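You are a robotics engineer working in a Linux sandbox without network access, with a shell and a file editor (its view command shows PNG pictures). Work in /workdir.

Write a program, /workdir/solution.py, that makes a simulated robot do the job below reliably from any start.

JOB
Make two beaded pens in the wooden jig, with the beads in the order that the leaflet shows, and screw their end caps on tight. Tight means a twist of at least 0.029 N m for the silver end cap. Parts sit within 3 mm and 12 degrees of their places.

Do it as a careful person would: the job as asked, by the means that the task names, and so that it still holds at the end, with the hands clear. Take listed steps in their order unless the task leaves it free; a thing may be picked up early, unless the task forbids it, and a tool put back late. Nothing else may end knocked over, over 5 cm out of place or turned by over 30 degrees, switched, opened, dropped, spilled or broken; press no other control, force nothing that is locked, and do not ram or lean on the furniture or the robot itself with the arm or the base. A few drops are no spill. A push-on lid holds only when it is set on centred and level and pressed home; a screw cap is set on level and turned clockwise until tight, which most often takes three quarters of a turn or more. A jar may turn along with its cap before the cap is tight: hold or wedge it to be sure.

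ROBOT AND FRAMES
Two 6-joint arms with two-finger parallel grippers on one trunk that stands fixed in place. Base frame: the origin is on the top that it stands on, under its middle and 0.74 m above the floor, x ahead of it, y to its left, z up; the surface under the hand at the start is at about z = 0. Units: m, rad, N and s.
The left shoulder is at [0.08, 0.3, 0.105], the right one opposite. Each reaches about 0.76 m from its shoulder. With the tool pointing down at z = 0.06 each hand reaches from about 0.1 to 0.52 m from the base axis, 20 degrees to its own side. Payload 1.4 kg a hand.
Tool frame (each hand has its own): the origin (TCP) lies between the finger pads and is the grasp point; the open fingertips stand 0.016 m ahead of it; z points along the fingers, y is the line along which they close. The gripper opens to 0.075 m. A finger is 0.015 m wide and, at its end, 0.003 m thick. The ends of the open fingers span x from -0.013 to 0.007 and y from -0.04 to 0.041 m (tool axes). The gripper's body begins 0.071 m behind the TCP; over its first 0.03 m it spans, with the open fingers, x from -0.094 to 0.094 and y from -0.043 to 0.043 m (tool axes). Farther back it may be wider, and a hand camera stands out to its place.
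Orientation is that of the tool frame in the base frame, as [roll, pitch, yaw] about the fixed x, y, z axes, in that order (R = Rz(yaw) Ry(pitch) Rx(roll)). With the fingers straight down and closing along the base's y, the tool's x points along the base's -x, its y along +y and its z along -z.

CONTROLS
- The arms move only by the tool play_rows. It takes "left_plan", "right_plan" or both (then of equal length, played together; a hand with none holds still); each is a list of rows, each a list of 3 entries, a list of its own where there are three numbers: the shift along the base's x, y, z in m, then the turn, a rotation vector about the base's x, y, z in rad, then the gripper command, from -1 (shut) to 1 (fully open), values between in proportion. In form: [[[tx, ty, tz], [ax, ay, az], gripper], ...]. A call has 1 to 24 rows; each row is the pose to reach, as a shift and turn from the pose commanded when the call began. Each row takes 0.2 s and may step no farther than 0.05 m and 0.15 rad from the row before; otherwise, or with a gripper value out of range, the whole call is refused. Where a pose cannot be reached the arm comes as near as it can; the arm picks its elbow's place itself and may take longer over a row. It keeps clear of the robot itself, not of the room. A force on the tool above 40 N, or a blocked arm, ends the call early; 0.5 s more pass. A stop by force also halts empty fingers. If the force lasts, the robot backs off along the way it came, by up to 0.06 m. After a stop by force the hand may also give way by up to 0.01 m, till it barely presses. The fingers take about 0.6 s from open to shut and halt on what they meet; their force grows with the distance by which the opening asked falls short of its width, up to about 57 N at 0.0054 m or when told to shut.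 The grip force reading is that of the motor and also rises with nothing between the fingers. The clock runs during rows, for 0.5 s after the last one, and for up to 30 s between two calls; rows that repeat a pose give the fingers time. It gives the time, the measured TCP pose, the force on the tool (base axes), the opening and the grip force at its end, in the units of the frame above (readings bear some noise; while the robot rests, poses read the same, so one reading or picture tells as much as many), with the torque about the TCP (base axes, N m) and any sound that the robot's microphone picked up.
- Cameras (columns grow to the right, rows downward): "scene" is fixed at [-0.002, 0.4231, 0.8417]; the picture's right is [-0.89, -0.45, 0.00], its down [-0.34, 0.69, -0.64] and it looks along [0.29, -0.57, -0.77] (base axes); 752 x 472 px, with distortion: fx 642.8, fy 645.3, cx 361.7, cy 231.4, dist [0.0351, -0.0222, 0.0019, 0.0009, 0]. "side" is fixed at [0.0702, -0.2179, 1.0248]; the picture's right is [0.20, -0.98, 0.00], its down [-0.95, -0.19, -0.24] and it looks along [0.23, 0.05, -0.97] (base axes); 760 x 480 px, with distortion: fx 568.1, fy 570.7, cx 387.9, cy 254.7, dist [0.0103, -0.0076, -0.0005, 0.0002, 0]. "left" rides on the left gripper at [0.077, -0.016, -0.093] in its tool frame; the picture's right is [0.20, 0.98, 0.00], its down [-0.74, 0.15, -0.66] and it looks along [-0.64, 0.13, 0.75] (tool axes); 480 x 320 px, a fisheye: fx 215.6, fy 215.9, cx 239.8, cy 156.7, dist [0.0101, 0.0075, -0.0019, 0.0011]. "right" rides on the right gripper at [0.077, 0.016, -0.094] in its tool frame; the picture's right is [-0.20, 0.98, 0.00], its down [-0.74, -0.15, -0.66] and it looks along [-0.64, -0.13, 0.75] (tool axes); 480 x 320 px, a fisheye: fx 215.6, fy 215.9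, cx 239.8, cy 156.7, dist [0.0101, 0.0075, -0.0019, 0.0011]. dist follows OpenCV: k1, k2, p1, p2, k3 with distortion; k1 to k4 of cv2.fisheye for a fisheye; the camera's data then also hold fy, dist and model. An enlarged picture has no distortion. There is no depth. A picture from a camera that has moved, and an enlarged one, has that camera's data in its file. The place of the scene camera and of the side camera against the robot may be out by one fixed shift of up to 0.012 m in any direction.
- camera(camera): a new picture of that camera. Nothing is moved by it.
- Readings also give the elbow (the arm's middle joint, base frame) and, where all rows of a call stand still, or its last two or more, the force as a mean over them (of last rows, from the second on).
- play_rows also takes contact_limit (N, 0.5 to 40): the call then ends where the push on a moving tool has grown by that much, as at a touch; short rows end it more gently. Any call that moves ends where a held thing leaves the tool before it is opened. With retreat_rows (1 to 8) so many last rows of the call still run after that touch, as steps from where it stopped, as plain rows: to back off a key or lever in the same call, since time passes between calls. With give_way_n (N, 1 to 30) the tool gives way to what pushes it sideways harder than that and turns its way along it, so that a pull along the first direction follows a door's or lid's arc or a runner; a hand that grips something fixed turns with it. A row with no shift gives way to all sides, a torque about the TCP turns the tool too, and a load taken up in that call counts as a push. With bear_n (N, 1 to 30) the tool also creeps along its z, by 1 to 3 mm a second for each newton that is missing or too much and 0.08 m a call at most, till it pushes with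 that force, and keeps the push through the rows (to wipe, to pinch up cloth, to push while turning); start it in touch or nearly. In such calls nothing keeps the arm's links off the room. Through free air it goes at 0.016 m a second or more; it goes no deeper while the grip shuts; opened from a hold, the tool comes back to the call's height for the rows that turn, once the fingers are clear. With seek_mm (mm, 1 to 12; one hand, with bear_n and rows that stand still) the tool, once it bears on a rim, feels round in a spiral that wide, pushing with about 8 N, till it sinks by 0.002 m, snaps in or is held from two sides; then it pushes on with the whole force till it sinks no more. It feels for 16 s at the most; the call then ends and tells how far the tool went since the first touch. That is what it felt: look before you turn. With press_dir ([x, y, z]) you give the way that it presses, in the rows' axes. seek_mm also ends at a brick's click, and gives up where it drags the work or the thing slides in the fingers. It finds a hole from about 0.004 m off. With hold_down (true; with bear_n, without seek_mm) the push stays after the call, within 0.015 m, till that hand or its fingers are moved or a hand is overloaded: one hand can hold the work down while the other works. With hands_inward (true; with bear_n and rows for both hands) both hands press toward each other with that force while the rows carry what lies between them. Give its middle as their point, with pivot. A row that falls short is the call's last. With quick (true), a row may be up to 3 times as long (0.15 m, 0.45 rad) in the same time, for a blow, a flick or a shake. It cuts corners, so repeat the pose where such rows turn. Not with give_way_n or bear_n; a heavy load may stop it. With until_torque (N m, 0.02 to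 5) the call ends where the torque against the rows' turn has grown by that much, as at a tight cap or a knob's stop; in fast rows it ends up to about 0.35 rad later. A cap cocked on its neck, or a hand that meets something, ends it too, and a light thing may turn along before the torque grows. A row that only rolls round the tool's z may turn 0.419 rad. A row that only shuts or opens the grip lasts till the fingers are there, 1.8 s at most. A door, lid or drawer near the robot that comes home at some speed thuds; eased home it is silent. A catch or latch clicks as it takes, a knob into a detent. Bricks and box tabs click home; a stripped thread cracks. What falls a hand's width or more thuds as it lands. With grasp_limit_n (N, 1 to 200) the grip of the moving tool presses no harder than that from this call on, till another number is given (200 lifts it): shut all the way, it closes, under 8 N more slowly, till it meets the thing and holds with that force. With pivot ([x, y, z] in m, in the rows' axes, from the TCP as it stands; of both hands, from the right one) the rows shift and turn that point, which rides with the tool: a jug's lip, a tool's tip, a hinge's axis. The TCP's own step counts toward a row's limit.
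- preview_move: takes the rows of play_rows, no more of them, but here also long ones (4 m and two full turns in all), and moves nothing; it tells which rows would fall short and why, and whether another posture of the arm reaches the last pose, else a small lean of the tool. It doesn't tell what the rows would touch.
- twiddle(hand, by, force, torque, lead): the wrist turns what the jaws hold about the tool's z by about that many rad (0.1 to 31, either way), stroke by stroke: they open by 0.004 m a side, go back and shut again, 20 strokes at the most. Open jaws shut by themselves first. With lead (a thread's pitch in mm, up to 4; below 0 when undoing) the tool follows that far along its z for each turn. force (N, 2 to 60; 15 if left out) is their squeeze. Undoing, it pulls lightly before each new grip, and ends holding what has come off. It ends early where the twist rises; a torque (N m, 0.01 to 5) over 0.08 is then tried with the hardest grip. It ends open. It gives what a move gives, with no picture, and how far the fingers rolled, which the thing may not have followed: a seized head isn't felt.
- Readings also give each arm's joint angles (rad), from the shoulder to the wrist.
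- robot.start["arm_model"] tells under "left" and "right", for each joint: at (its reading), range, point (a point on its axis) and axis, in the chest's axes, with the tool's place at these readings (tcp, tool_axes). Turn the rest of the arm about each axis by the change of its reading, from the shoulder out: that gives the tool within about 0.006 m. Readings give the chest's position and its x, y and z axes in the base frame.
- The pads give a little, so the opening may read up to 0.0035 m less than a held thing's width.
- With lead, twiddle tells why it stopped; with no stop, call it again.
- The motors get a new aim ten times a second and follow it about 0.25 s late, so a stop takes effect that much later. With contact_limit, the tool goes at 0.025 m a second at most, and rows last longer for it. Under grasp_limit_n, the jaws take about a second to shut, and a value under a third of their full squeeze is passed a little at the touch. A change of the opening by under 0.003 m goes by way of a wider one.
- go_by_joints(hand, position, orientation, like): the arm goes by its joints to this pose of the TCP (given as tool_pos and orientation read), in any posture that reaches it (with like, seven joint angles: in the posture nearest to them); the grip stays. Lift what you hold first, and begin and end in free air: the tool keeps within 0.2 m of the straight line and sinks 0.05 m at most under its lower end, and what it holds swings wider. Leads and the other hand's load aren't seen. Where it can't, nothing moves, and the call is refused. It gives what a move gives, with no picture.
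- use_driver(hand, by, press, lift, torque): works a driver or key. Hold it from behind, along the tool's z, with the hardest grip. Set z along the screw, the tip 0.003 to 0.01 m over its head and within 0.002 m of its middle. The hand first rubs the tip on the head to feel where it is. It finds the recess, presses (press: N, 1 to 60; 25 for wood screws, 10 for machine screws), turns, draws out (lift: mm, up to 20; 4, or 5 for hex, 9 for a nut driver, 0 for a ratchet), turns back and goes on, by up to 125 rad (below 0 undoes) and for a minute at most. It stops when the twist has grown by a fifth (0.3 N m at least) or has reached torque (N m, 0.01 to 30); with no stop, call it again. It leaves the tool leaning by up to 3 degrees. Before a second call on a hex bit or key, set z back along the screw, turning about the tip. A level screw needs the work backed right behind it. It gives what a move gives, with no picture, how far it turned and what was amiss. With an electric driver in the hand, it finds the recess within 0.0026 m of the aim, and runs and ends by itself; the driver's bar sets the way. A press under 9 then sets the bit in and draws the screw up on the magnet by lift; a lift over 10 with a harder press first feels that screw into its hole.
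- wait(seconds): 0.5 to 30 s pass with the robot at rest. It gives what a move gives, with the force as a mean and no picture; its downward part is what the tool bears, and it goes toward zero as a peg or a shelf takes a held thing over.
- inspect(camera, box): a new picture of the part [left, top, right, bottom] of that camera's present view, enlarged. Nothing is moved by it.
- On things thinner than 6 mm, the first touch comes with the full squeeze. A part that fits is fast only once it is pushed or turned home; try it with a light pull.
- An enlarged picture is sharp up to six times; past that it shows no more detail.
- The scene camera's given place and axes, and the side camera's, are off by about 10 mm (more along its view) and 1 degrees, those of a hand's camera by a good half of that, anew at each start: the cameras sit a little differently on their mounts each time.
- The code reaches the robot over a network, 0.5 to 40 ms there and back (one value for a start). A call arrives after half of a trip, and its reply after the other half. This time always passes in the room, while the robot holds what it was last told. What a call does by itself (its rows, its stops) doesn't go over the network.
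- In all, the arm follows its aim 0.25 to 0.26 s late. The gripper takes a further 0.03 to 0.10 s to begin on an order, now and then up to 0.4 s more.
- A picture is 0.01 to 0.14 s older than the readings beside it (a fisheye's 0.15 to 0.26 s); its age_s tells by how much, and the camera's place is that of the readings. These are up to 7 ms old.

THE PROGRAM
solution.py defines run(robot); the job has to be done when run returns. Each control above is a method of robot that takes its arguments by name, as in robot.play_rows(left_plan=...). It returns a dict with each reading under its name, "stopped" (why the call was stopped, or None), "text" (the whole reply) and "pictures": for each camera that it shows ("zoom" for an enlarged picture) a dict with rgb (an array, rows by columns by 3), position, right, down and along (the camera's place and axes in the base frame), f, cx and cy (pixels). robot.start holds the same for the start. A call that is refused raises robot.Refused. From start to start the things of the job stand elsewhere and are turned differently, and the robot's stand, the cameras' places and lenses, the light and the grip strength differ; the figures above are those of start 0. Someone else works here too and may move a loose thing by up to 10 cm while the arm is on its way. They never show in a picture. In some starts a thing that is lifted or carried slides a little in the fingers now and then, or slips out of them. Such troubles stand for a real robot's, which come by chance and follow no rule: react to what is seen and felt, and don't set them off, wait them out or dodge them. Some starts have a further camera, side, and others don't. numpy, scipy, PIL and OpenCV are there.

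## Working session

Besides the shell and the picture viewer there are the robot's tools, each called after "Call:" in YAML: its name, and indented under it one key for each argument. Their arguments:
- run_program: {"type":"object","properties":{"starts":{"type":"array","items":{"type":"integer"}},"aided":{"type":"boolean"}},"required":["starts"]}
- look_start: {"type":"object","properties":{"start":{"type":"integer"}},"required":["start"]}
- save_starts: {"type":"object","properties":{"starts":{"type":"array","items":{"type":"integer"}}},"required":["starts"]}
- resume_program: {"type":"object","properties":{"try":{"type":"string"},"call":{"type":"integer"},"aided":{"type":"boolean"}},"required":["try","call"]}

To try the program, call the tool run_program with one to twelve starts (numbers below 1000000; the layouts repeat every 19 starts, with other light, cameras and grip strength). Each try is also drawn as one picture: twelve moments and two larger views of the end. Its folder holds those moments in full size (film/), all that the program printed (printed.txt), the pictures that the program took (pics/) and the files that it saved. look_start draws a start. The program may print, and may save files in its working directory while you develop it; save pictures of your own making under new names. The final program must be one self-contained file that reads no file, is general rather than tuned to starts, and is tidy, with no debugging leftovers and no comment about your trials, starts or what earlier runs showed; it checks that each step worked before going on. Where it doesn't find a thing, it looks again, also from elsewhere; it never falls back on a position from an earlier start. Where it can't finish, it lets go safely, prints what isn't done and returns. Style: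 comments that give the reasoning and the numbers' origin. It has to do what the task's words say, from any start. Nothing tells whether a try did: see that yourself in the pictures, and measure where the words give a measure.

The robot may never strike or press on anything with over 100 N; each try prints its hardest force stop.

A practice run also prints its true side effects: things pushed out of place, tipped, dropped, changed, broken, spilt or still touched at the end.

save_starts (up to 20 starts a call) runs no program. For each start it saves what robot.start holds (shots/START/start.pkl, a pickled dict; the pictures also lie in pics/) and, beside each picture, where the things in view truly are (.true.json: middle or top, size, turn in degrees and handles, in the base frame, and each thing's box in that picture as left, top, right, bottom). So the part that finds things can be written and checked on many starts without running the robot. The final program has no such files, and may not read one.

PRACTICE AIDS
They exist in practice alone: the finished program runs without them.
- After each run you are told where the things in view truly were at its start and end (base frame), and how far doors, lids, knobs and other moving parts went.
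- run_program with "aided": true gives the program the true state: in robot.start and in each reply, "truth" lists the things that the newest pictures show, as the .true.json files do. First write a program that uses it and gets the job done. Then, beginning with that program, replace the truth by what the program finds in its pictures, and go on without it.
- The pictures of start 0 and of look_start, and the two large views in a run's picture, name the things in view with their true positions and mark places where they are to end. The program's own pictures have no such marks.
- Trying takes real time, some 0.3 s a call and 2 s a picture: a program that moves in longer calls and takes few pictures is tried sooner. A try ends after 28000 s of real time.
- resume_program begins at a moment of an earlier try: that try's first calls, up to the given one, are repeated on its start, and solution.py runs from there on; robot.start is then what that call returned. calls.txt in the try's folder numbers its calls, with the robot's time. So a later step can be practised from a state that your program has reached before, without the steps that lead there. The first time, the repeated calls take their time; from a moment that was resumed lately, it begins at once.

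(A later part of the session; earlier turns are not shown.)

```bash
cd /workdir; ls; wc -l src/*; grep -n "wedged" -r src
```

```text
__pycache__
dev
pics
runs
shots
solution.py
src
start0
tmp
   166 src/a_geom.py
   358 src/b_arm.py
   203 src/c_shape.py
   171 src/d_calib.py
   177 src/e_scene.py
   123 src/f_space.py
   269 src/g_things.py
   174 src/h_survey.py
   193 src/h_y_fit.py
   690 src/i_job.py
  2524 total
src/i_job.py:400:        wedged = self.scene.on_board(part) and arm.width > 2 * kind.radius + 0.2 * MM
src/i_job.py:401:        if wedged:
src/i_job.py:403:        if wedged or not holds(arm, kind, 3.5 * MM):
```

```bash
cd /workdir; cat src/i_job.py | sed -n 1,460p
```

```text
# ---------------------------------------------------------------- the job

AROUND = np.radians(np.arange(-180, 180, 10))
TILTS = np.array([-0.6, -0.45, -0.3, -0.1, 0.1, 0.25, 0.35, 0.45, 0.55, 0.66])  # beyond, the hand meets the table
DETOUR = 7          # the cost of setting a part down to take it anew
PINCH = 15          # N: ample for a part of a few grams
HELD_AT = 66 * MM   # a blank is held so far from its point: the fingers then clear the rack and the jig
PITCH = 0.5 * MM    # of the cap's thread
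STROKE, STROKE_STEP = 23, np.radians(5)     # the most headings in one stroke at a cap, and the angle between them
PATIENCE = 30       # steps without progress before the job is given up
Pick = namedtuple("Pick", "cost arm posture attitude direct")


class Job:
    """The steps of the job. Each raises Trouble unless it has seen or felt that it worked."""

    def __init__(self, robot):
        self.rig = Rig(robot)
        self.scene = Scene(self.rig)
        self.space = self.scene.space

    # ---- choosing postures

    def rate(self, arm, stages, attitudes, width, spare=()):
        """The postures at some stages (places of the TCP) for each attitude, and the cost of them all.

        The attitudes may differ from stage to stage.
        """
        attitudes = np.broadcast_to(attitudes, np.shape(stages) + (3,))
        postures, cost = np.zeros(attitudes.shape[:2] + (6,)), np.zeros(attitudes.shape[1])
        for q, places, R in zip(postures, stages, attitudes):
            live = np.flatnonzero(np.isfinite(cost))
            if len(live):
                q[live], reached = arm.postures(places[live], R[live])
                cost[live[~reached]], live = np.inf, live[reached]
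            if len(live):
                gap, crowding = self.space.room(arm, q[live], width, spare, beside=TUCKED)
                cost[live] += crowding + 30 * (gap < -1.5 * MM) + np.maximum(1 - arm.leeway(q[live]) / 0.2, 0) ** 2
        return postures.swapaxes(0, 1), cost + arm.dread(postures[0])

    def stations(self, arm, point, target, heights, attitudes, width, spare=()):
        """Postures that bring a point of the tool down to these heights above the target, and their costs."""
        stages = target + np.outer(heights, UP)[:, None] - attitudes @ point
        q, cost = self.rate(arm, stages, attitudes, width, spare)
        # With the elbow nearly straight, a small step of the tool is a big one of the joints, and it strays.
        return q, cost + contortion(q) + 15 * np.maximum(0.9 - q[:, :, 2].min(1), 0)

    def blank_stations(self, arm, point, axes, hole):
        """The stations for a blank that is held so: leaning above the hole and at its rim, then upright and home."""
        corners = turn(np.outer(self.scene.yaw + np.arange(6) * np.pi / 3, UP))
        attitudes = np.array([corners @ turn(EY * lean) @ axes.T for lean in (LEAN, LEAN, 0)])
        heights = 40 * MM, 0, SEAT + SHOULDER - JIG_SIZE[2]
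        return self.stations(arm, point + axes[:, 2] * SHOULDER, hole, heights, attitudes, 0.02)

    def outlooks(self, arm, target, tilts, distances, spare):
        """Postures from which a camera looks at the target: their costs, lines of sight, and points on those."""
        options = np.array(list(itertools.product(AROUND, tilts, distances)))
        attitudes = np.array([attitude(yaw, tilt) for yaw, tilt, _ in options])
        eyes = target - attitudes @ arm.lens_axes[:, 2] * options[:, 2:]
        posts, cost = self.rate(arm, [eyes - attitudes @ arm.lens], attitudes, OPEN)
        posts = np.r_[posts[cost < 30, 0], [arm.q]]
        cost = np.r_[cost[cost < 30] + 0.4, arm.dread(arm.q)]
        eyes, axes = arm.camera(posts)
        sight = unit(target - eyes)
        lines = target - sight[:, None] * np.arange(0.03, 0.19, 0.008)[:, None]
        cost += 8 * norm(target - eyes) + 30 * ((sight * axes[:, :, 2]).sum(1) < 0.97)
        cost += 3 * np.maximum(1 - self.space.gaps(lines, spare).min(1) / 0.012, 0)
        return posts, cost, sight, lines

    def look_round(self, target, tilts, spare, count, radius=0.028):
        """Enlarged pictures of the target from several sides, by whichever hand gets there best."""
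        outlooks = {arm: self.outlooks(arm, target, tilts, (0.18, 0.24), spare) for arm in self.rig.arms}
        for _ in range(count):
            arm = min(outlooks, key=lambda arm: outlooks[arm][1].min())
            posts, cost, sight, _ = outlooks[arm]
            if cost.min() > 30:
                return
            post, side = posts[cost.argmin()], bearing(sight[cost.argmin()])
            for _, cost, sight, _ in outlooks.values():
                cost += 3 * np.cos(bearing(sight) - side) ** 4
            arm.set_jaws(OPEN)
            self.space.travel(arm, post)
            yield arm.zoom(target, radius)

    def take_posts(self, holder, target, stations, costs):
        """Bring the load to the best station, and the other hand to where its camera sees it from another side."""
        watcher = self.rig.other(holder)
        posts, cost, sight, lines = self.outlooks(watcher, target, (0.2, 0.45, 0.7), (0.19, 0.23, 0.28),
                                                  self.scene.pens_at(target))
        cost += 3 * np.maximum(-sight[:, 2] - 0.5, 0)
        # Straight behind the target, the other pen would muddle the outlines.
        cost += 2 * (np.abs(wrap(bearing(sight) - bearing(np.mean(self.scene.holes, 0) - target))) < 0.25)
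        options = []
        for index in np.argsort(costs)[:min(8, (costs < 30).sum())]:
            station = stations[index]
            gap, crowding = np.swapaxes([self.space.room(watcher, posts, OPEN, beside=q) for q in station], 0, 1)
            centres, radii = balls(holder, station[1], holder.width)
            hidden = gaps_between(lines, centres[0], radii).min(1)
            # From ahead and aside the fingers hide least, and the two views still cross well.
            apart = np.abs(wrap(bearing(sight) - bearing(target - holder.camera(station[1])[0])))
            total = costs[index] + cost + crowding.max(0) + 30 * (gap.min(0) < 4 * MM) + ((apart - 2.05) / 0.5) ** 2 \
                + 3 * np.maximum(1 - hidden / 0.004, 0)
            options.append((total.min(), station, posts[total.argmin()]))
        total, station, post = cheapest(options, 30, Trouble("no posture serves both hands at the jig"))
        log("posts", holder.side, total, np.sort(costs)[0], station[:, 2] / 1000)
        self.space.travel(holder, *station)
        if np.any(post != watcher.q):
            watcher.set_jaws(OPEN)
            self.space.travel(watcher, post, others_yield=False)
        return [holder, watcher]

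    def come_down(self, arm, centre, R, pad, width):
        """Bring a point between the open fingers to the middle of a thing of this width that lies on the table."""
        arm.line(centre + 0.012 * UP, R, pad)
        arm.nudge(pad, centre + 0.012 * UP, 1.2 * MM, 3 * MM, tries=3)
        # Aiming a little low lets the fingertips rest on the table, which sets their height better than the joints can.
        arm.line(centre - 2.5 * MM * UP, R, pad, pace=6 * MM)
        if abs(R[2, 1]) > 0.1:
            # When the hand leans sideways, the lower finger holds it up till that finger has come in.
            arm.open(width + 5 * MM)
            arm.line(centre - 2.5 * MM * UP, R, pad)
        log("down", arm.pose()[0] + arm.pose()[1] @ pad - centre)

    def let_go(self, grip, width):
        grip.arm.open(width)
        grip.arm.grip = None

    # ---- blanks

    def fetch_blank(self):
        """Draw a blank out of the rack, or out of the jig where it does not sit right."""
        scene, options = self.scene, []
        if not scene.blanks:
            scene.rejected.clear()
            raise Lost("no blank is to be seen")
        if any(pen.lies for pen in scene.blanks):
            return self.lift_blank(scene.blanks[-1])
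        # The tool leans far enough for the rod to pass the gripper's body.
        for arm, tilt in itertools.product(self.rig.arms, (0.82, 0.95)):
            R = attitude(0, tilt)
            onward = self.blank_stations(arm, 4 * MM * UP - R[2] * HELD_AT, R.T, scene.holes[scene.next_hole(arm)])[1]
            for pen in scene.blanks:
                # The pads have to meet two flats; if they are a little off, the blank turns to suit them.
                poses = np.array(list(itertools.product(np.arange(6) * np.pi / 3, (-0.17, 0, 0.17))))
                attitudes = np.array([attitude(bearing(pen.axes[:, 0]) + yaw, tilt) for yaw in poses.sum(1)])
                places = pen.along(HELD_AT) - attitudes[:, :, 2] * 4 * MM
                stages = [places - attitudes[:, :, 2] * 0.055, places, places + 0.055 * UP]
                q, cost = self.rate(arm, stages, attitudes, 0.036, [pen])
                cost += 3 * np.abs(poses[:, 1]) + tilt + onward.min()
                options.append((cost.min(), arm, pen, q[cost.argmin()], attitudes[cost.argmin()]))
        cost, arm, pen, q, R = cheapest(options, 40, Lost("no blank is within reach"))
        arm.set_jaws(0.036)
        self.space.travel(arm, *q)
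        foot = RACK_SIZE[2] - SEAT
        middle = (foot + BARREL_TOP) / 2
        view = arm.zoom(pen.along(middle), 0.045)
        found, share = range_by_size(view, lambda at: pen.barrel(view, at, middle, foot, (True, True)),
                                     pen.along(middle), 0.015, 0.1, swing=0.06, dark=True)
        log("blank", arm.side, cost, share, found - pen.along(middle))
        if share < 0.5:
            raise Lost("the blank is not where it was seen")
        pen.point = found - UP * middle
        place = pen.along(HELD_AT) - R[:, 2] * 4 * MM
        arm.line(place, R)
        arm.nudge(np.zeros(3), place, 1.0 * MM, 2 * MM, tries=3)
        self.take_blank(arm, pen, -0.055 * R[:, 2])

    def take_blank(self, arm, pen, way_back, fit=True):
        """Shut the fingers on a blank, which is 11 mm across its flats and 12.5 across its corners, and lift it."""
        arm.shut(40)
        log("width", arm.width)
        if not 8.5 * MM < arm.width < 13 * MM:
            arm.open(0.036)
            arm.shift(way_back)
            raise Lost("the fingers missed the blank")
        p, R = arm.pose()
        point, axis = (R @ (v @ R * [1, 0, 1]) for v in (pen.point - p, pen.axes[:, 2]))
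        corner = turn(axis * np.pi / 6 * (pen.lies and arm.width > BY_CORNERS)) @ np.cross(R[:, 1], axis)
        arm.grip = Grip(arm, None, p + point, frame_about(axis, corner), 4 * fit)
        self.scene.blanks.remove(pen)
        self.scene.update()
        arm.shift(0.06 * UP, pace=8 * MM)

    def examine_blank(self, pen):
        """Tell from three sides how a fallen blank lies, and at which end of its barrel the rod is."""
        self.scene.rejected.append(copy.copy(pen))      # till it is borne out
        views = list(self.look_round(pen.centre, (-0.5, -0.3), [pen], 3, 0.1))
        barrel = Track(lambda view, at: pen.barrel(view, at, BARREL_MIDDLE, SHOULDER, (True, True)),
                       rise=1.0, grow=0.15, swing=0.25, dark=True)
        for reach in (0.025, 6 * MM):
            barrel.find(views, pen.centre, reach)
            log("lying", *[fit.share for fit in barrel.fits])
            views = [view for view, fit in zip(views, barrel.fits) if fit.share > 0.45]
            if len(views) < 2:
                raise Lost("the blank is not where it was seen")
            middle = barrel.find(views, pen.centre, reach)
            pen.lay(middle, barrel.axis(views, middle, pen.axes[:, 2]))
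        rod = Track(lambda view, tip: rod_outline(view, tip, unit(tip - pen.centre), 0.06), rise=1.0, swing=0.05)
        shares = []
        for axis in (pen.axes[:, 2], -pen.axes[:, 2]):
            rod.strays = dict(barrel.strays)
            rod.find(views, pen.centre + axis * (PEN_LENGTH - BARREL_MIDDLE), 3 * MM)
            shares.append((np.mean([fit.share for fit in rod.fits]), axis))
        log("lies", pen.centre, pen.axes[:, 2], shares[0][0], shares[1][0])
        share, axis = max(shares, key=lambda share: share[0])
        if share < 0.4:
            raise Lost("what looked like a blank has no rod")
        self.scene.rejected.pop()
        pen.lay(pen.centre, axis)
        # The cameras misjudge its height by up to 8 mm, but one end or the other rests on something.
        ends = pen.along(SHOULDER), pen.along(BARREL_TOP)
        pen.point[2] += max([self.scene.floor(end) + FLAT - end[2] for end in ends] + [-5 * MM])

    def lift_blank(self, pen):
        """Pick up a fallen blank, if possible as from the rack: with the tool leaning toward its point."""
        self.examine_blank(pen)
        scene, axis, place, picks = self.scene, pen.axes[:, 2], pen.along(HELD_AT), []
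        poses = itertools.product((0, np.pi), np.arange(-0.66, 0.7, 0.06))
        attitudes = np.array([attitude(bearing(axis) + yaw, tilt) for yaw, tilt in poses])
        places = place - np.einsum("nij,nj->ni", attitudes, pad_point(attitudes, FLAT))
        for arm in self.rig.arms:
            postures, costs = self.rate(arm, [places + 0.055 * UP, places + 4 * MM * UP], attitudes, 0.028, [pen])
            for cost, q, R in zip(costs, postures, attitudes):
                axes, onward = frame_about(axis @ R, EY), np.inf
                lean = np.arctan2(-axes[0, 2], -axes[2, 2])
                if 0.8 < lean < 1.15 and cost < 60:
                    point, hole = pad_point(R, FLAT) - axes[:, 2] * HELD_AT, scene.holes[scene.next_hole(arm)]
                    onward = self.blank_stations(arm, point, axes, hole)[1].min() + 15 * max(lean - 0.95, 0)
                picks.append(Pick(cost + min(onward, 2 * DETOUR), arm, q, R, onward < 2 * DETOUR))
        cost, arm, q, R, direct = cheapest(allowed(picks), 60, Lost("the fallen blank is out of reach"))
        log("lift", arm.side, cost, np.arcsin(-R[2, 0]), direct)
        arm.set_jaws(0.028)
        self.space.travel(arm, *q)
        self.come_down(arm, place, R, pad_point(R, FLAT), 2 * BARREL)
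        self.take_blank(arm, pen, 0.05 * UP, direct)

    def seat_blank(self, grip):
        """Put a blank into a free hole of the jig."""
        scene, arm = self.scene, grip.arm
        index = scene.next_hole(arm)
        hole = scene.holes[index]
        grip.tries -= 1
        arms = self.take_posts(arm, hole, *self.blank_stations(arm, grip.point, grip.axes, hole))
        station, seating = arm.q, Seating(arms, grip, hole, scene.yaw)
        try:
            seating.work_in()
        except Lost:
            pass        # it may have dropped into the hole
        except Trouble:
            arm.barred.append(station)
            arm.shift((seating.hole[2] + 0.04 - seating.shoulder()[2]) * UP, pace=4 * MM)
            raise
        pen = Pen(seating.hole - (JIG_SIZE[2] - SEAT) * UP, bearing(seating.axes[:, 0]))
        self.leave_blank(grip, pen, arms)
        scene.pens[index] = pen
        scene.update()

    def leave_blank(self, grip, pen, arms):
        """Let go of a blank in the jig and see how high it stands; if it is proud, push it down."""
        arm, R = grip.arm, grip.arm.pose()[1]
        place = pen.point - R @ grip.point
        top = Track(lambda view, at: pen.barrel(view, at, BARREL_TOP, 0.045, (False, True)),
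                    grow=0.04, swing=0.06, dark=True)
        for _ in range(3):
            self.let_go(grip, 0.036)
            arm.shift(-0.06 * R[:, 2])
            found = top.find([a.zoom(pen.along(0.065), 0.036) for a in arms], pen.along(BARREL_TOP), 0.018)
            proud = found[2] - pen.along(BARREL_TOP)[2]
            log("seated", top.share, found - pen.along(BARREL_TOP))
            if max(fit.share for fit in top.fits) < 0.5:
                raise Lost("the blank did not stay in the jig")
            if top.share < 0.5 or proud < 3 * MM:
                break
            arm.line(place + proud * UP, R)
            arm.shut(40)
            arm.line(place - 2 * MM * UP, R, pace=3 * MM)
        if top.share > 0.5:
            pen.axes = frame_about(found - pen.point, pen.axes[:, 0])

    # ---- beads and caps

    def plan_pick(self, part, pen):
        """The best hand and attitude for a part, and whether it can go to the pen as it is held then."""
        yaws = AROUND
        if abs(part.axis[2]) < 0.99:
            # The pads have to meet the round side of a part that lies.
            yaws = bearing(part.axis) + np.add.outer([0, np.pi], [-0.15, 0, 0.15]).ravel()
        picks = allowed(self.picks(part, pen, TILTS, yaws, [0.0]))
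        if not picks or picks[0].cost > 20:
            # Leaning sideways too, a hand gets some centimetres farther out and nearer in.
            picks += allowed(self.picks(part, None, (-0.6, -0.3, 0.1, 0.6, 0.66, 0.72), yaws, np.arange(-4, 5) * 0.17))
        return min(picks, key=lambda pick: pick.cost, default=None)

    def picks(self, part, pen, tilts, yaws, banks):
        """All ways for either hand to take a part in these attitudes, with the cost of getting it onto the pen."""
        kind, options = part.kind, []
        poses = np.array([(yaw, tilt, bank) for tilt in tilts for yaw in yaws for bank in banks])
        attitudes = np.array([attitude(*pose) for pose in poses])
        offsets = np.einsum("nij,nj->ni", attitudes, pad_point(attitudes, part.rest(), kind.radius))
        places = part.centre - offsets
        for arm in self.rig.arms:
            q, cost = self.rate(arm, [places + 0.055 * UP, places + 3 * MM * UP], attitudes, opening(kind), [part])
            cost += contortion(q) + 6 * np.abs(attitudes[:, 2, 1])
            cost += 4 * np.maximum(arm.chain.low[2] + 0.3 - q[:, 0, 2], 0)
            cost += sum(6 * (norm(turn_of(attitudes @ R.T)) < 0.3) for R in part.failed)
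            if part.pin is not None:
                # A fingertip reaches 6 mm ahead and behind, and sweeps the 10 mm beside the part.
                ahead, aside = np.abs(part.pin @ turn(np.outer(poses[:, 0], UP))).T[:2]
                cost += 15 * (ahead < 9 * MM) * (np.abs(aside - kind.radius - 5 * MM) < 7 * MM)
            onward = np.full(len(poses), DETOUR, float)
            if part.axis is not UP:
                lean = np.abs(upright_tilt(kind, part.axis @ attitudes))
                cost += 8 * np.maximum(lean - TILTS[-1], 0) + 20 * (part.axis @ attitudes)[:, 1] ** 2
            elif pen:
                onward = np.repeat([self.onward(arm, pen, kind, tilt) for tilt in tilts], len(yaws))
            options += map(Pick, cost + onward, [arm] * len(q), q, attitudes, onward < DETOUR)
        return options

    def onward(self, arm, pen, kind, tilt):
        """The cost of taking a part that is held at this tilt to a pen, where three headings have to serve."""
        if tilt < 0.15:
            return DETOUR       # the gripper's body would hide the rod
        attitudes = np.array([attitude(yaw, tilt) for yaw in AROUND])
        mouth = pad_point(attitudes[0], kind.height / 2, kind.radius) - attitudes[0, 2] * kind.height / 2
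        costs = self.stations(arm, mouth, pen.along(PEN_LENGTH), [28 * MM], attitudes, 2 * kind.radius, [pen])[1]
        return min(np.sort(costs)[2] / 2 + 2 * abs(tilt - 0.5) + 3 * (arm is pen.balked), DETOUR)

    def examine(self, part):
        """Tell how a part lies, from steep views of three sides."""
        kind, sightings = part.kind, []
        for view in self.look_round(part.centre, (-0.35, -0.1, 0.15), [part], 3):
            seen, share = spot_part(view, kind, part.centre, UP, 14 * MM)
            if share > 0.2 and has_colour(view, kind, seen):
                sightings.append((view, seen))
            elif not sightings:
                break
        part.axis, part.examined = likely_axis(sightings, kind), True
        found = [(view, *spot_part(view, kind, seen, part.axis, 3 * MM)) for view, seen in sightings]
        log("examined", part.axis, *[share for _, _, share in found])
        if max([share for _, _, share in found], default=0) < 0.5:
            self.scene.rejected.append(part)
            raise Lost(f"the {kind.name} is not where it was seen")
        height = self.scene.floor(part.centre) + part.rest()
        part.centre = np.median([view.on_plane(view.project(seen), height) for view, seen, _ in found], 0)

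    def look_at(self, arm, part, R):
        """Where a part is for the hand just above it; None if it is not seen to lie as was thought.

        The lowest clear view places it best, but from there something may stand in the way, or the bore not show.
        """
        kind, pad = part.kind, pad_point(R, part.rest(), part.kind.radius)
        clear = 0.56        # of a cap on its side, no more than half matches the outline of one that stands
        places, sure = [], part.examined or kind is CAP
        for height in (0.028, 0.05, 0.07):
            arm.line(part.centre + height * UP, R, pad)
            view = arm.zoom(part.centre, 0.028)
            seen, _ = spot_part(view, kind, part.centre, part.axis, 15 * MM)
            seen, share = range_by_size(view, lambda at: part_outline(view, kind, at, part.axis), seen, 3 * MM, 0.08)
            log("seen", share, bore_shows(view, kind, seen, part.axis), has_colour(view, kind, seen), seen - part.centre)
            if share > (0.4 if part.examined else clear) and has_colour(view, kind, seen) \
                    and view.holds(view.project(seen), pixels_for(view, seen, kind.radius)):
                # The size tells the distance better than the table does, whose height the arm knows only roughly.
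                toward = view.on_plane(view.project(seen), part.centre[2]) - seen
                places.append((min(share, clear), seen + unit(toward) * min(norm(toward) / 4, 1.5 * MM)))
                sure = sure or bore_shows(view, kind, seen, part.axis) > 0
                if self.scene.on_board(part) and part.pin is None:
                    part.pin = pin_beside(view, part, seen)
                    if part.pin is not None:
                        raise Trouble(f"a pin of the board stands beside the {kind.name}")
                if sure and share > clear:
                    break
        return max(places, key=lambda place: place[0])[1] if places and sure else None

    def fetch_part(self, pen, kind):
        """Pick up a part of the kind that a pen needs next."""
        part = next((part for part in self.scene.parts if part.kind is kind), None)
        if part is None:
            self.scene.rejected.clear()
            if self.sits_on(pen, kind):
                return pen.parts.append(kind)
            raise Lost(f"no {kind.name} is to be seen")
        pick = self.plan_pick(part, pen)
        if pick is None:
            self.scene.rejected.append(part)
            raise Lost(f"the {kind.name} is out of reach")
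        _, arm, q, R, direct = pick
        log("pick", part.centre, part.axis, arm.side, pick.cost, bearing(R[:, 1]) - np.pi / 2, np.arcsin(-R[2, 0]), direct)
        arm.set_jaws(opening(kind))
        self.space.travel(arm, *q)
        centre = self.look_at(arm, part, R)
        if centre is None:
            part.failed += [R] * part.examined
            return self.examine(part)
        self.come_down(arm, centre, R, pad_point(R, part.rest(), kind.radius), 2 * kind.radius)
        arm.shut(PINCH)
        log("width", arm.width)
        # On a part alone the opening reads less than its diameter; a pin that is caught with it adds up to 2 mm.
        wedged = self.scene.on_board(part) and arm.width > 2 * kind.radius + 0.2 * MM
        if wedged:
            part.pin = unit(level(R[:, 1])) * (kind.radius + 1 * MM)
        if wedged or not holds(arm, kind, 3.5 * MM):
            part.failed.append(R)
            part.examined = False
            arm.open(opening(kind))
            arm.shift(0.04 * UP)
            raise Trouble(f"the fingers did not get the {kind.name} well")
        p, R = arm.pose()
        centre = p + R @ (R.T @ (centre - p) * [1, 0, 1])
        axis = unit(R @ (R.T @ part.axis * [1, 0, 1])) if part.axis is not UP else UP
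        axis = -axis if kind is not CAP and axis @ R[:, 2] > 0 else axis
        arm.grip = Grip(arm, kind, centre - axis * kind.height / 2, frame_about(axis),
                        2 * (direct and holds(arm, kind, 1.8 * MM)))
        self.scene.parts.remove(part)
        self.scene.update()
        arm.shift(0.05 * UP)

    def free_spots(self, arm, point, height, attitudes, room):
        """Free places on the table, and the postures that set a point of the tool down there in these attitudes.

        Returns their costs, postures, attitudes, places, and the directions from the nearest arm's base.
        They lie well within reach, even if a thing is then moved by a hand's width.
        """
        ways = np.array([heading(yaw) * far for far in (0.27, 0.31, 0.35, 0.39) for yaw in np.linspace(-1, 0.3, 8)])
        ways = np.r_[ways, ways * [1, -1, 1]]
        spots = np.repeat([other.chain.base for other in self.rig.arms], len(ways) // 2, 0) + ways
        free = np.flatnonzero(self.space.gaps(spots + room * UP) > room - 1 * MM)
        which, how = np.repeat(free, len(attitudes)), np.tile(np.arange(len(attitudes)), len(free))
        places = spots[which] + height * UP - attitudes[how] @ point
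        q, cost = self.rate(arm, [places + 0.05 * UP, places + 3 * MM * UP], attitudes[how],
                            arm.grip.kind and opening(arm.grip.kind))
        cost += contortion(q) + norm(spots[which] - arm.pose()[0])
        return cost, q, attitudes[how], spots[which], unit(ways[which])

    def retaking(self, spots, kind):
        """For places on the table, the least cost of taking a part from there to the pen that needs it."""
        (spots, index), costs = np.unique(spots, axis=0, return_inverse=True), []
        for arm in self.rig.arms:
            attitudes = np.array([attitude(bearing(spot - arm.chain.base), 0.55) for spot in spots])
            cost = self.rate(arm, [spots + 0.06 * UP, spots + 0.015 * UP], attitudes, opening(kind))[1]
            costs.append(cost + min(self.onward(arm, self.scene.next_pen(), kind, tilt) for tilt in TILTS[-2:]))
        return np.minimum(np.min(costs, 0), DETOUR)[index.ravel()]

    def put_down(self, grip):
        """Set a part down in a free place where a hand gets at it well, and as nearly upright as the table allows."""
        arm, kind = grip.arm, grip.kind
        axis = grip.axes[:, 2]
        bank = np.arctan(axis[1] / (axis[2] - 1e-9))
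        upright, middle = upright_tilt(kind, turn(EX * bank) @ axis), grip.point + axis * kind.height / 2
        tips = np.concatenate([on_finger(FINGER_TIP, side, grip.width) for side in (-1, 1)])
        options = []
        for tilt in {np.clip(upright, low, TILTS[-1]) for low in (-0.6, -0.3)}:
            attitudes, lean = np.array([attitude(yaw, tilt, bank) for yaw in AROUND[::2]]), abs(upright - tilt)
            lowest = max(Part(kind, middle, axis=attitudes[0] @ axis).rest(), ((middle - tips) @ attitudes[0, 2]).max())
            cost, q, R, spots, outward = self.free_spots(arm, middle, lowest, attitudes, 0.06)
            # If it falls back on its side, the end that belongs on top is to face an arm.
            cost += 8 * lean + 2 * (lean > 0.4) * (unit(level(R @ axis)) * outward).sum(1) + self.retaking(spots, kind)
            options += zip(cost, q, R, spots + lowest * UP, [lean] * len(cost))
        cost, q, R, spot, lean = cheapest(options, 50, Trouble(f"there is no place to put the {kind.name} down"))
```

```bash
cd /workdir; cat src/i_job.py | sed -n 460,700p; cat tmp/w.py
```

```text
        cost, q, R, spot, lean = cheapest(options, 50, Trouble(f"there is no place to put the {kind.name} down"))
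        log("put", spot, cost, upright, lean)
        self.space.travel(arm, *q)
        arm.line(spot - 1 * MM * UP, R, middle, pace=8 * MM)
        p, R = arm.pose()
        part = Part(kind, level(p + R @ middle), axis=UP if lean < 0.7 else unit(level(R @ axis)))
        part.centre[2] = part.rest()
        self.let_go(grip, opening(kind))
        arm.shift(0.05 * UP)
        self.scene.parts.insert(0, part)
        self.scene.update()

    def lay_down(self, grip):
        """Lay a blank on the table, as nearly flat as the hand can turn it, and so that a hand can take it well."""
        arm, axis = grip.arm, grip.axes[:, 2]
        tilt = np.clip(np.arctan(-axis[2] / axis[0]), TILTS[0], TILTS[-1])
        attitudes, middle = np.array([attitude(yaw, tilt) for yaw in AROUND[::2]]), grip.point + axis * BARREL_MIDDLE
        lowest = np.r_[grip.balls()[:, :3] - attitudes[0, 2] * BARREL, FINGER_TIP]
        height = ((middle - lowest) @ attitudes[0, 2]).max()
        cost, q, R, spots, _ = self.free_spots(arm, middle, height, attitudes, 0.065)
        again = np.array([attitude(bearing(rod), -0.56) for rod in R @ axis])
        stages = [spots + 0.07 * UP, spots + 0.02 * UP]
        cost += np.min([self.rate(other, stages, again, 0.028)[1] for other in self.rig.arms], 0)
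        cost, q, R, spot = cheapest(zip(cost, q, R, spots), 75, Trouble("there is no place to lay the blank down"))
        log("lay", spot, cost, R @ axis)
        self.space.travel(arm, *q)
        arm.line(spot + height * UP, R, middle, pace=8 * MM)
        self.let_go(grip, 0.03)
        arm.shift(0.05 * UP)
        arm.barred.clear()
        self.scene.blanks.append(Pen(UP, 0).lay(spot + FLAT * UP, unit(level(R @ axis))))
        self.scene.update()

    def thread(self, grip, pen):
        """Put a part onto a pen's rod, let go, and see that it has come to rest in its place."""
        arm, kind, tip = grip.arm, grip.kind, pen.along(PEN_LENGTH)
        grip.tries, pen.balked = grip.tries - 1, arm
        attitudes = turn(np.outer(AROUND, UP)) @ grip.axes.T
        stations, costs = self.stations(arm, grip.point, tip, (25 * MM, 3 * MM), attitudes, grip.width + 0.01, [pen])
        arms = self.take_posts(arm, tip, stations, costs)
        threading = Threading(arms, grip, pen)
        try:
            threading.work_on()
            pen.seen_with(threading.tip)
        except Lost:
            pass        # it may have dropped onto the rod
        except Trouble:
            arms[1].barred.append(arms[1].q)
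            if not threading.is_on:
                arm.shift(0.025 * UP, pace=5 * MM)
                raise
        pen.balked = None
        self.let_go(grip, opening(kind))
        arm.shift(0.03 * UP - 0.02 * arm.pose()[1][:, 2])
        if not self.sits_on(pen, kind, arms[1]):
            raise Lost(f"the {kind.name} did not stay on the rod")
        pen.parts.append(kind)
        self.scene.update()

    def sits_on(self, pen, kind, *watchers):
        """Whether a part is in its place on a pen, as a watcher or else a hand from another side sees it."""
        centre = pen.along(pen.seat(kind) - 5 * MM)
        views = itertools.chain((arm.zoom(centre, 0.028) for arm in watchers),
                                self.look_round(centre, (0.45, 0.7), [pen], 3))
        return any(shows_on(view, pen, kind) for view in views)

    # ---- screwing

    def strokes(self, pen, centre):
        """The runs of headings through which a hand can turn the cap, clockwise; the longer, the cheaper."""
        options, yaws = [], np.arange(np.pi, -np.pi, -STROKE_STEP)
        for arm, tilt in itertools.product(self.rig.arms, (0.35, 0.45, 0.55, 0.65, 0.75)):
            attitudes = np.array([attitude(yaw, tilt) for yaw in yaws])
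            pad = pad_point(attitudes[0], CAP.height / 2 - 1 * MM)
            places = centre - attitudes @ pad
            q, cost = self.rate(arm, [places + 0.025 * UP, places], attitudes, 0.03, [pen])
            runs, count = ndimage.label((cost - arm.dread(q[:, 0]) < 1.2) & (arm.leeway(q).min(1) > 0.07))
            for run in range(1, count + 1):
                index = np.flatnonzero(runs == run)
                index = index[max(0, (len(index) - STROKE) // 2):][:STROKE]
                first = q[index[0]]
                options.append((5 * tilt - len(index) + arm.dread(first[0]), arm, first, attitudes[index], pad))
        return options

    def screw(self, pen):
        """Turn the cap, stroke by stroke, till it has sunk onto the beads and the fingers slip on it.

        The thread is four turns long. Pinched with 16 N the cap slips at 0.07 N m: over twice the twist
        that is asked for, and too little to wrench the pen round in the jig.
        """
        centre = pen.along(pen.seat(CAP))
        _, arm, q, attitudes, pad = cheapest(self.strokes(pen, centre), -3, Trouble("no hand can turn the cap"))
        log("strokes", arm.side, len(attitudes), np.arcsin(-attitudes[0][2, 0]))
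        self.space.travel(self.rig.other(arm), TUCKED)
        arm.set_jaws(0.03)
        self.space.travel(arm, *q)
        arm.line(centre + 0.012 * UP, attitudes[0], pad)

        def sweep(order):
            arm.follow(arm.postures(centre - order @ pad, order, arm.q)[0][::-2][::-1])

        turns, misses, gaps = 0, 0, []
        while turns < 8 and misses < 3:
            if seen := cap_on_pen(arm.zoom(centre - 6 * MM * UP, 0.02), centre):
                centre = seen[0]
                gaps.append((turns, seen[1]))
                pen.tight = has_run_home(gaps)
            log("cap", turns, pen.tight, gaps[-1][1] * 1000 if gaps else 0)
            if pen.tight:
                break
            if not turns:
                arm.line(centre, attitudes[0], pad)
            arm.nudge(pad, centre, 1.5 * MM, 1 * MM, tries=3)
            arm.shut(16)
            if holds(arm, CAP, 1.8 * MM):
                sweep(attitudes)
            log("stroke", arm.width)
            if holds(arm, CAP, 1.8 * MM):
                turns, misses = turns + (len(attitudes) - 1) * STROKE_STEP / (2 * np.pi), 0
            else:
                misses += 1
            arm.open(0.03)
            if norm(turn_of(arm.pose()[1] @ attitudes[0].T)) > 0.2:
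                sweep(attitudes[::-1])
        arm.shift(0.025 * UP)
        if not pen.tight:
            arm.barred.append(q[0])
            pen.tries += 1
            if not self.sits_on(pen, CAP):
                pen.parts.remove(CAP)
                pen.tries = 0
                raise Lost("the cap has come off")
            raise Trouble("the cap is not seen to run home")

    # ---- the order of the steps

    def next_step(self):
        """What to do next, and with what: both blanks first, then the parts on either pen in turn; None when done."""
        scene = self.scene
        grip = next((arm.grip for arm in self.rig.arms if arm.grip), None)
        if not scene.holes:
            return scene.first_survey, ()
        if scene.stale:
            return scene.survey_again, ()
        if None in scene.pens:
            return (self.seat_blank if grip.tries else self.lay_down, (grip,)) if grip else (self.fetch_blank, ())
        for pen in scene.pens:
            if CAP in pen.parts and not pen.tight and pen.tries < 3:
                return self.screw, (pen,)
        pen = scene.next_pen()
        if grip:
            return (self.thread, (grip, pen)) if grip.tries else (self.put_down, (grip,))
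        if CAP not in pen.parts:
            return self.fetch_part, (pen, (BEADS + (CAP,))[len(pen.parts)])

    def undone(self):
        pens = [pen for pen in self.scene.pens if pen]
        return ["a blank is not in the jig"] * (2 - len(pens)) \
            + [f"a pen lacks its {kind.name}" for pen in pens for kind in (BEADS + (CAP,))[len(pen.parts):]] \
            + ["an end cap is not tight" for pen in pens if CAP in pen.parts and not pen.tight]

    def attempt(self, step, *arguments):
        """Take a step. If it fails, the state of things decides on the next one."""
        try:
            step(*arguments)
        except (Trouble, self.rig.robot.Refused, ValueError, IndexError, cv2.error) as trouble:
            # The last three come of pictures that show nothing to fit.
            log("TROUBLE", trouble, "" if isinstance(trouble, Trouble) else traceback.format_exc()[-700:])
            print(f"Trouble: {trouble}")
            self.scene.stale |= isinstance(trouble, Lost)

    def do(self):
        """Work till the pens are made or nothing gets on; then put down what is held and take the hands away."""
        tried = Counter()
        while (step := self.next_step()) and tried[state := tuple(self.undone())] < PATIENCE:
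            tried[state] += 1
            self.attempt(step[0], *step[1])
        for arm in self.rig.arms:
            if arm.grip:
                self.attempt(self.put_down if arm.grip.kind else self.lay_down, arm.grip)
            self.attempt(self.space.travel, arm, TUCKED)
        print("Not done: " + "; ".join(self.undone()) if self.undone() else "Both pens are made.")
        log("LEFT", *self.undone())


def cheapest(options, limit, trouble):
    """Of some tuples that begin with a cost, the cheapest."""
    best = min(options, key=lambda option: option[0], default=[np.inf])
    if best[0] > limit:
        raise trouble
    return best


def allowed(picks):
    """A list of the cheapest pick that the robot lets its arm make, if there is one."""
    picks = sorted((pick for pick in picks if pick.cost < 60), key=lambda pick: pick.cost)[:60]
    return list(itertools.islice((pick for pick in picks if all(map(pick.arm.may_stand, pick.posture[::-1]))), 1))


def contortion(postures):
    """A small cost for a wrist that is bent sideways or rolled, where the calibration holds less well."""
    return 0.15 * (postures[:, 0, 5] ** 2 + (postures[:, 0, 4] - np.pi / 2) ** 2)


def opening(kind):
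    return 2 * kind.radius + 14 * MM


def holds(arm, kind, within):
    """Whether the fingers' opening is that of a part; the pads give by about 0.7 mm."""
    return abs(arm.width - 2 * kind.radius + 0.7 * MM) < within


def has_run_home(gaps):
    """Whether a cap has stayed low through the last turn, by rows of the turns made and its height above the bead.

    A cap that is only set on stands 2 mm above the bead, one that is screwed home 0.3 mm.
    """
    turns, heights = np.transpose([row for row in gaps if row[0] > gaps[-1][0] - 1.3])
    return len(turns) > 3 and np.ptp(turns) > 0.9 and heights.mean() < 1.1 * MM \
        and np.polyfit(turns, heights, 1)[0] > -PITCH / 4


def upright_tilt(kind, axis):
    """The tool's tilt at which a part with this axis in the tool stands. A bead may stand on either end."""
    tilt = np.arctan2(-axis[..., 0], -axis[..., 2])
    return tilt if kind is CAP else wrap(2 * tilt) / 2


def run(robot):
    Job(robot).do()
import re,glob,sys,numpy as np
sys.path[:0]=['/workdir']
import solution as S
K={'purple':S.PURPLE,'daisy':S.DAISY,'yellow':S.YELLOW,'pink':S.PINK,'end':S.CAP}
def arrs(l): return [np.array(list(map(float,a.split()))) for a in re.findall(r'\[([-\d\. ]+)\]',l)]
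rows=[]
for d in sorted(sum([glob.glob('runs/%s*'%g) for g in sys.argv[1:]],[])):
    cur=None
    try: L=open(d+'/log.txt').readlines()
    except: continue
    for l in L:
        w=l.split()
        if len(w)<3: continue
        if w[2]=='STEP': cur=dict(k=w[4],d=d[5:],at=w[0]) if w[3]=='fetch_part' else None
        if cur is None: continue
        if w[2]=='pick': cur.update(side=w[-5],tilt=float(w[-2]),yaw=float(w[-3]),c=arrs(l)[0],ax=arrs(l)[1])
        if w[2]=='down': cur['down']=arrs(l)[0]
        if w[2]=='width': cur['w']=float(w[3])*1000-K[cur['k']].radius*2000; rows.append(cur)
for k in K:
    for up in (1,0):
        w=np.array([r['w'] for r in rows if r['k']==k and (r['ax'][2]>990)==up and r['c'][2]<13])
        if len(w): print(k,'upright' if up else 'lying',len(w),np.round(np.percentile(w,[0,5,25,50,75,95,100]),1))
for r in rows:
    if r['c'][2]>=13 or r['w']>0: print(r['d'],r['at'],r['k'],r['c'],'yaw %.2f tilt %.2f'%(r['yaw'],r['tilt']),'down z',r['down'][2],'w %.1f'%r['w'], 'lying' if r['ax'][2]<990 else '')
```

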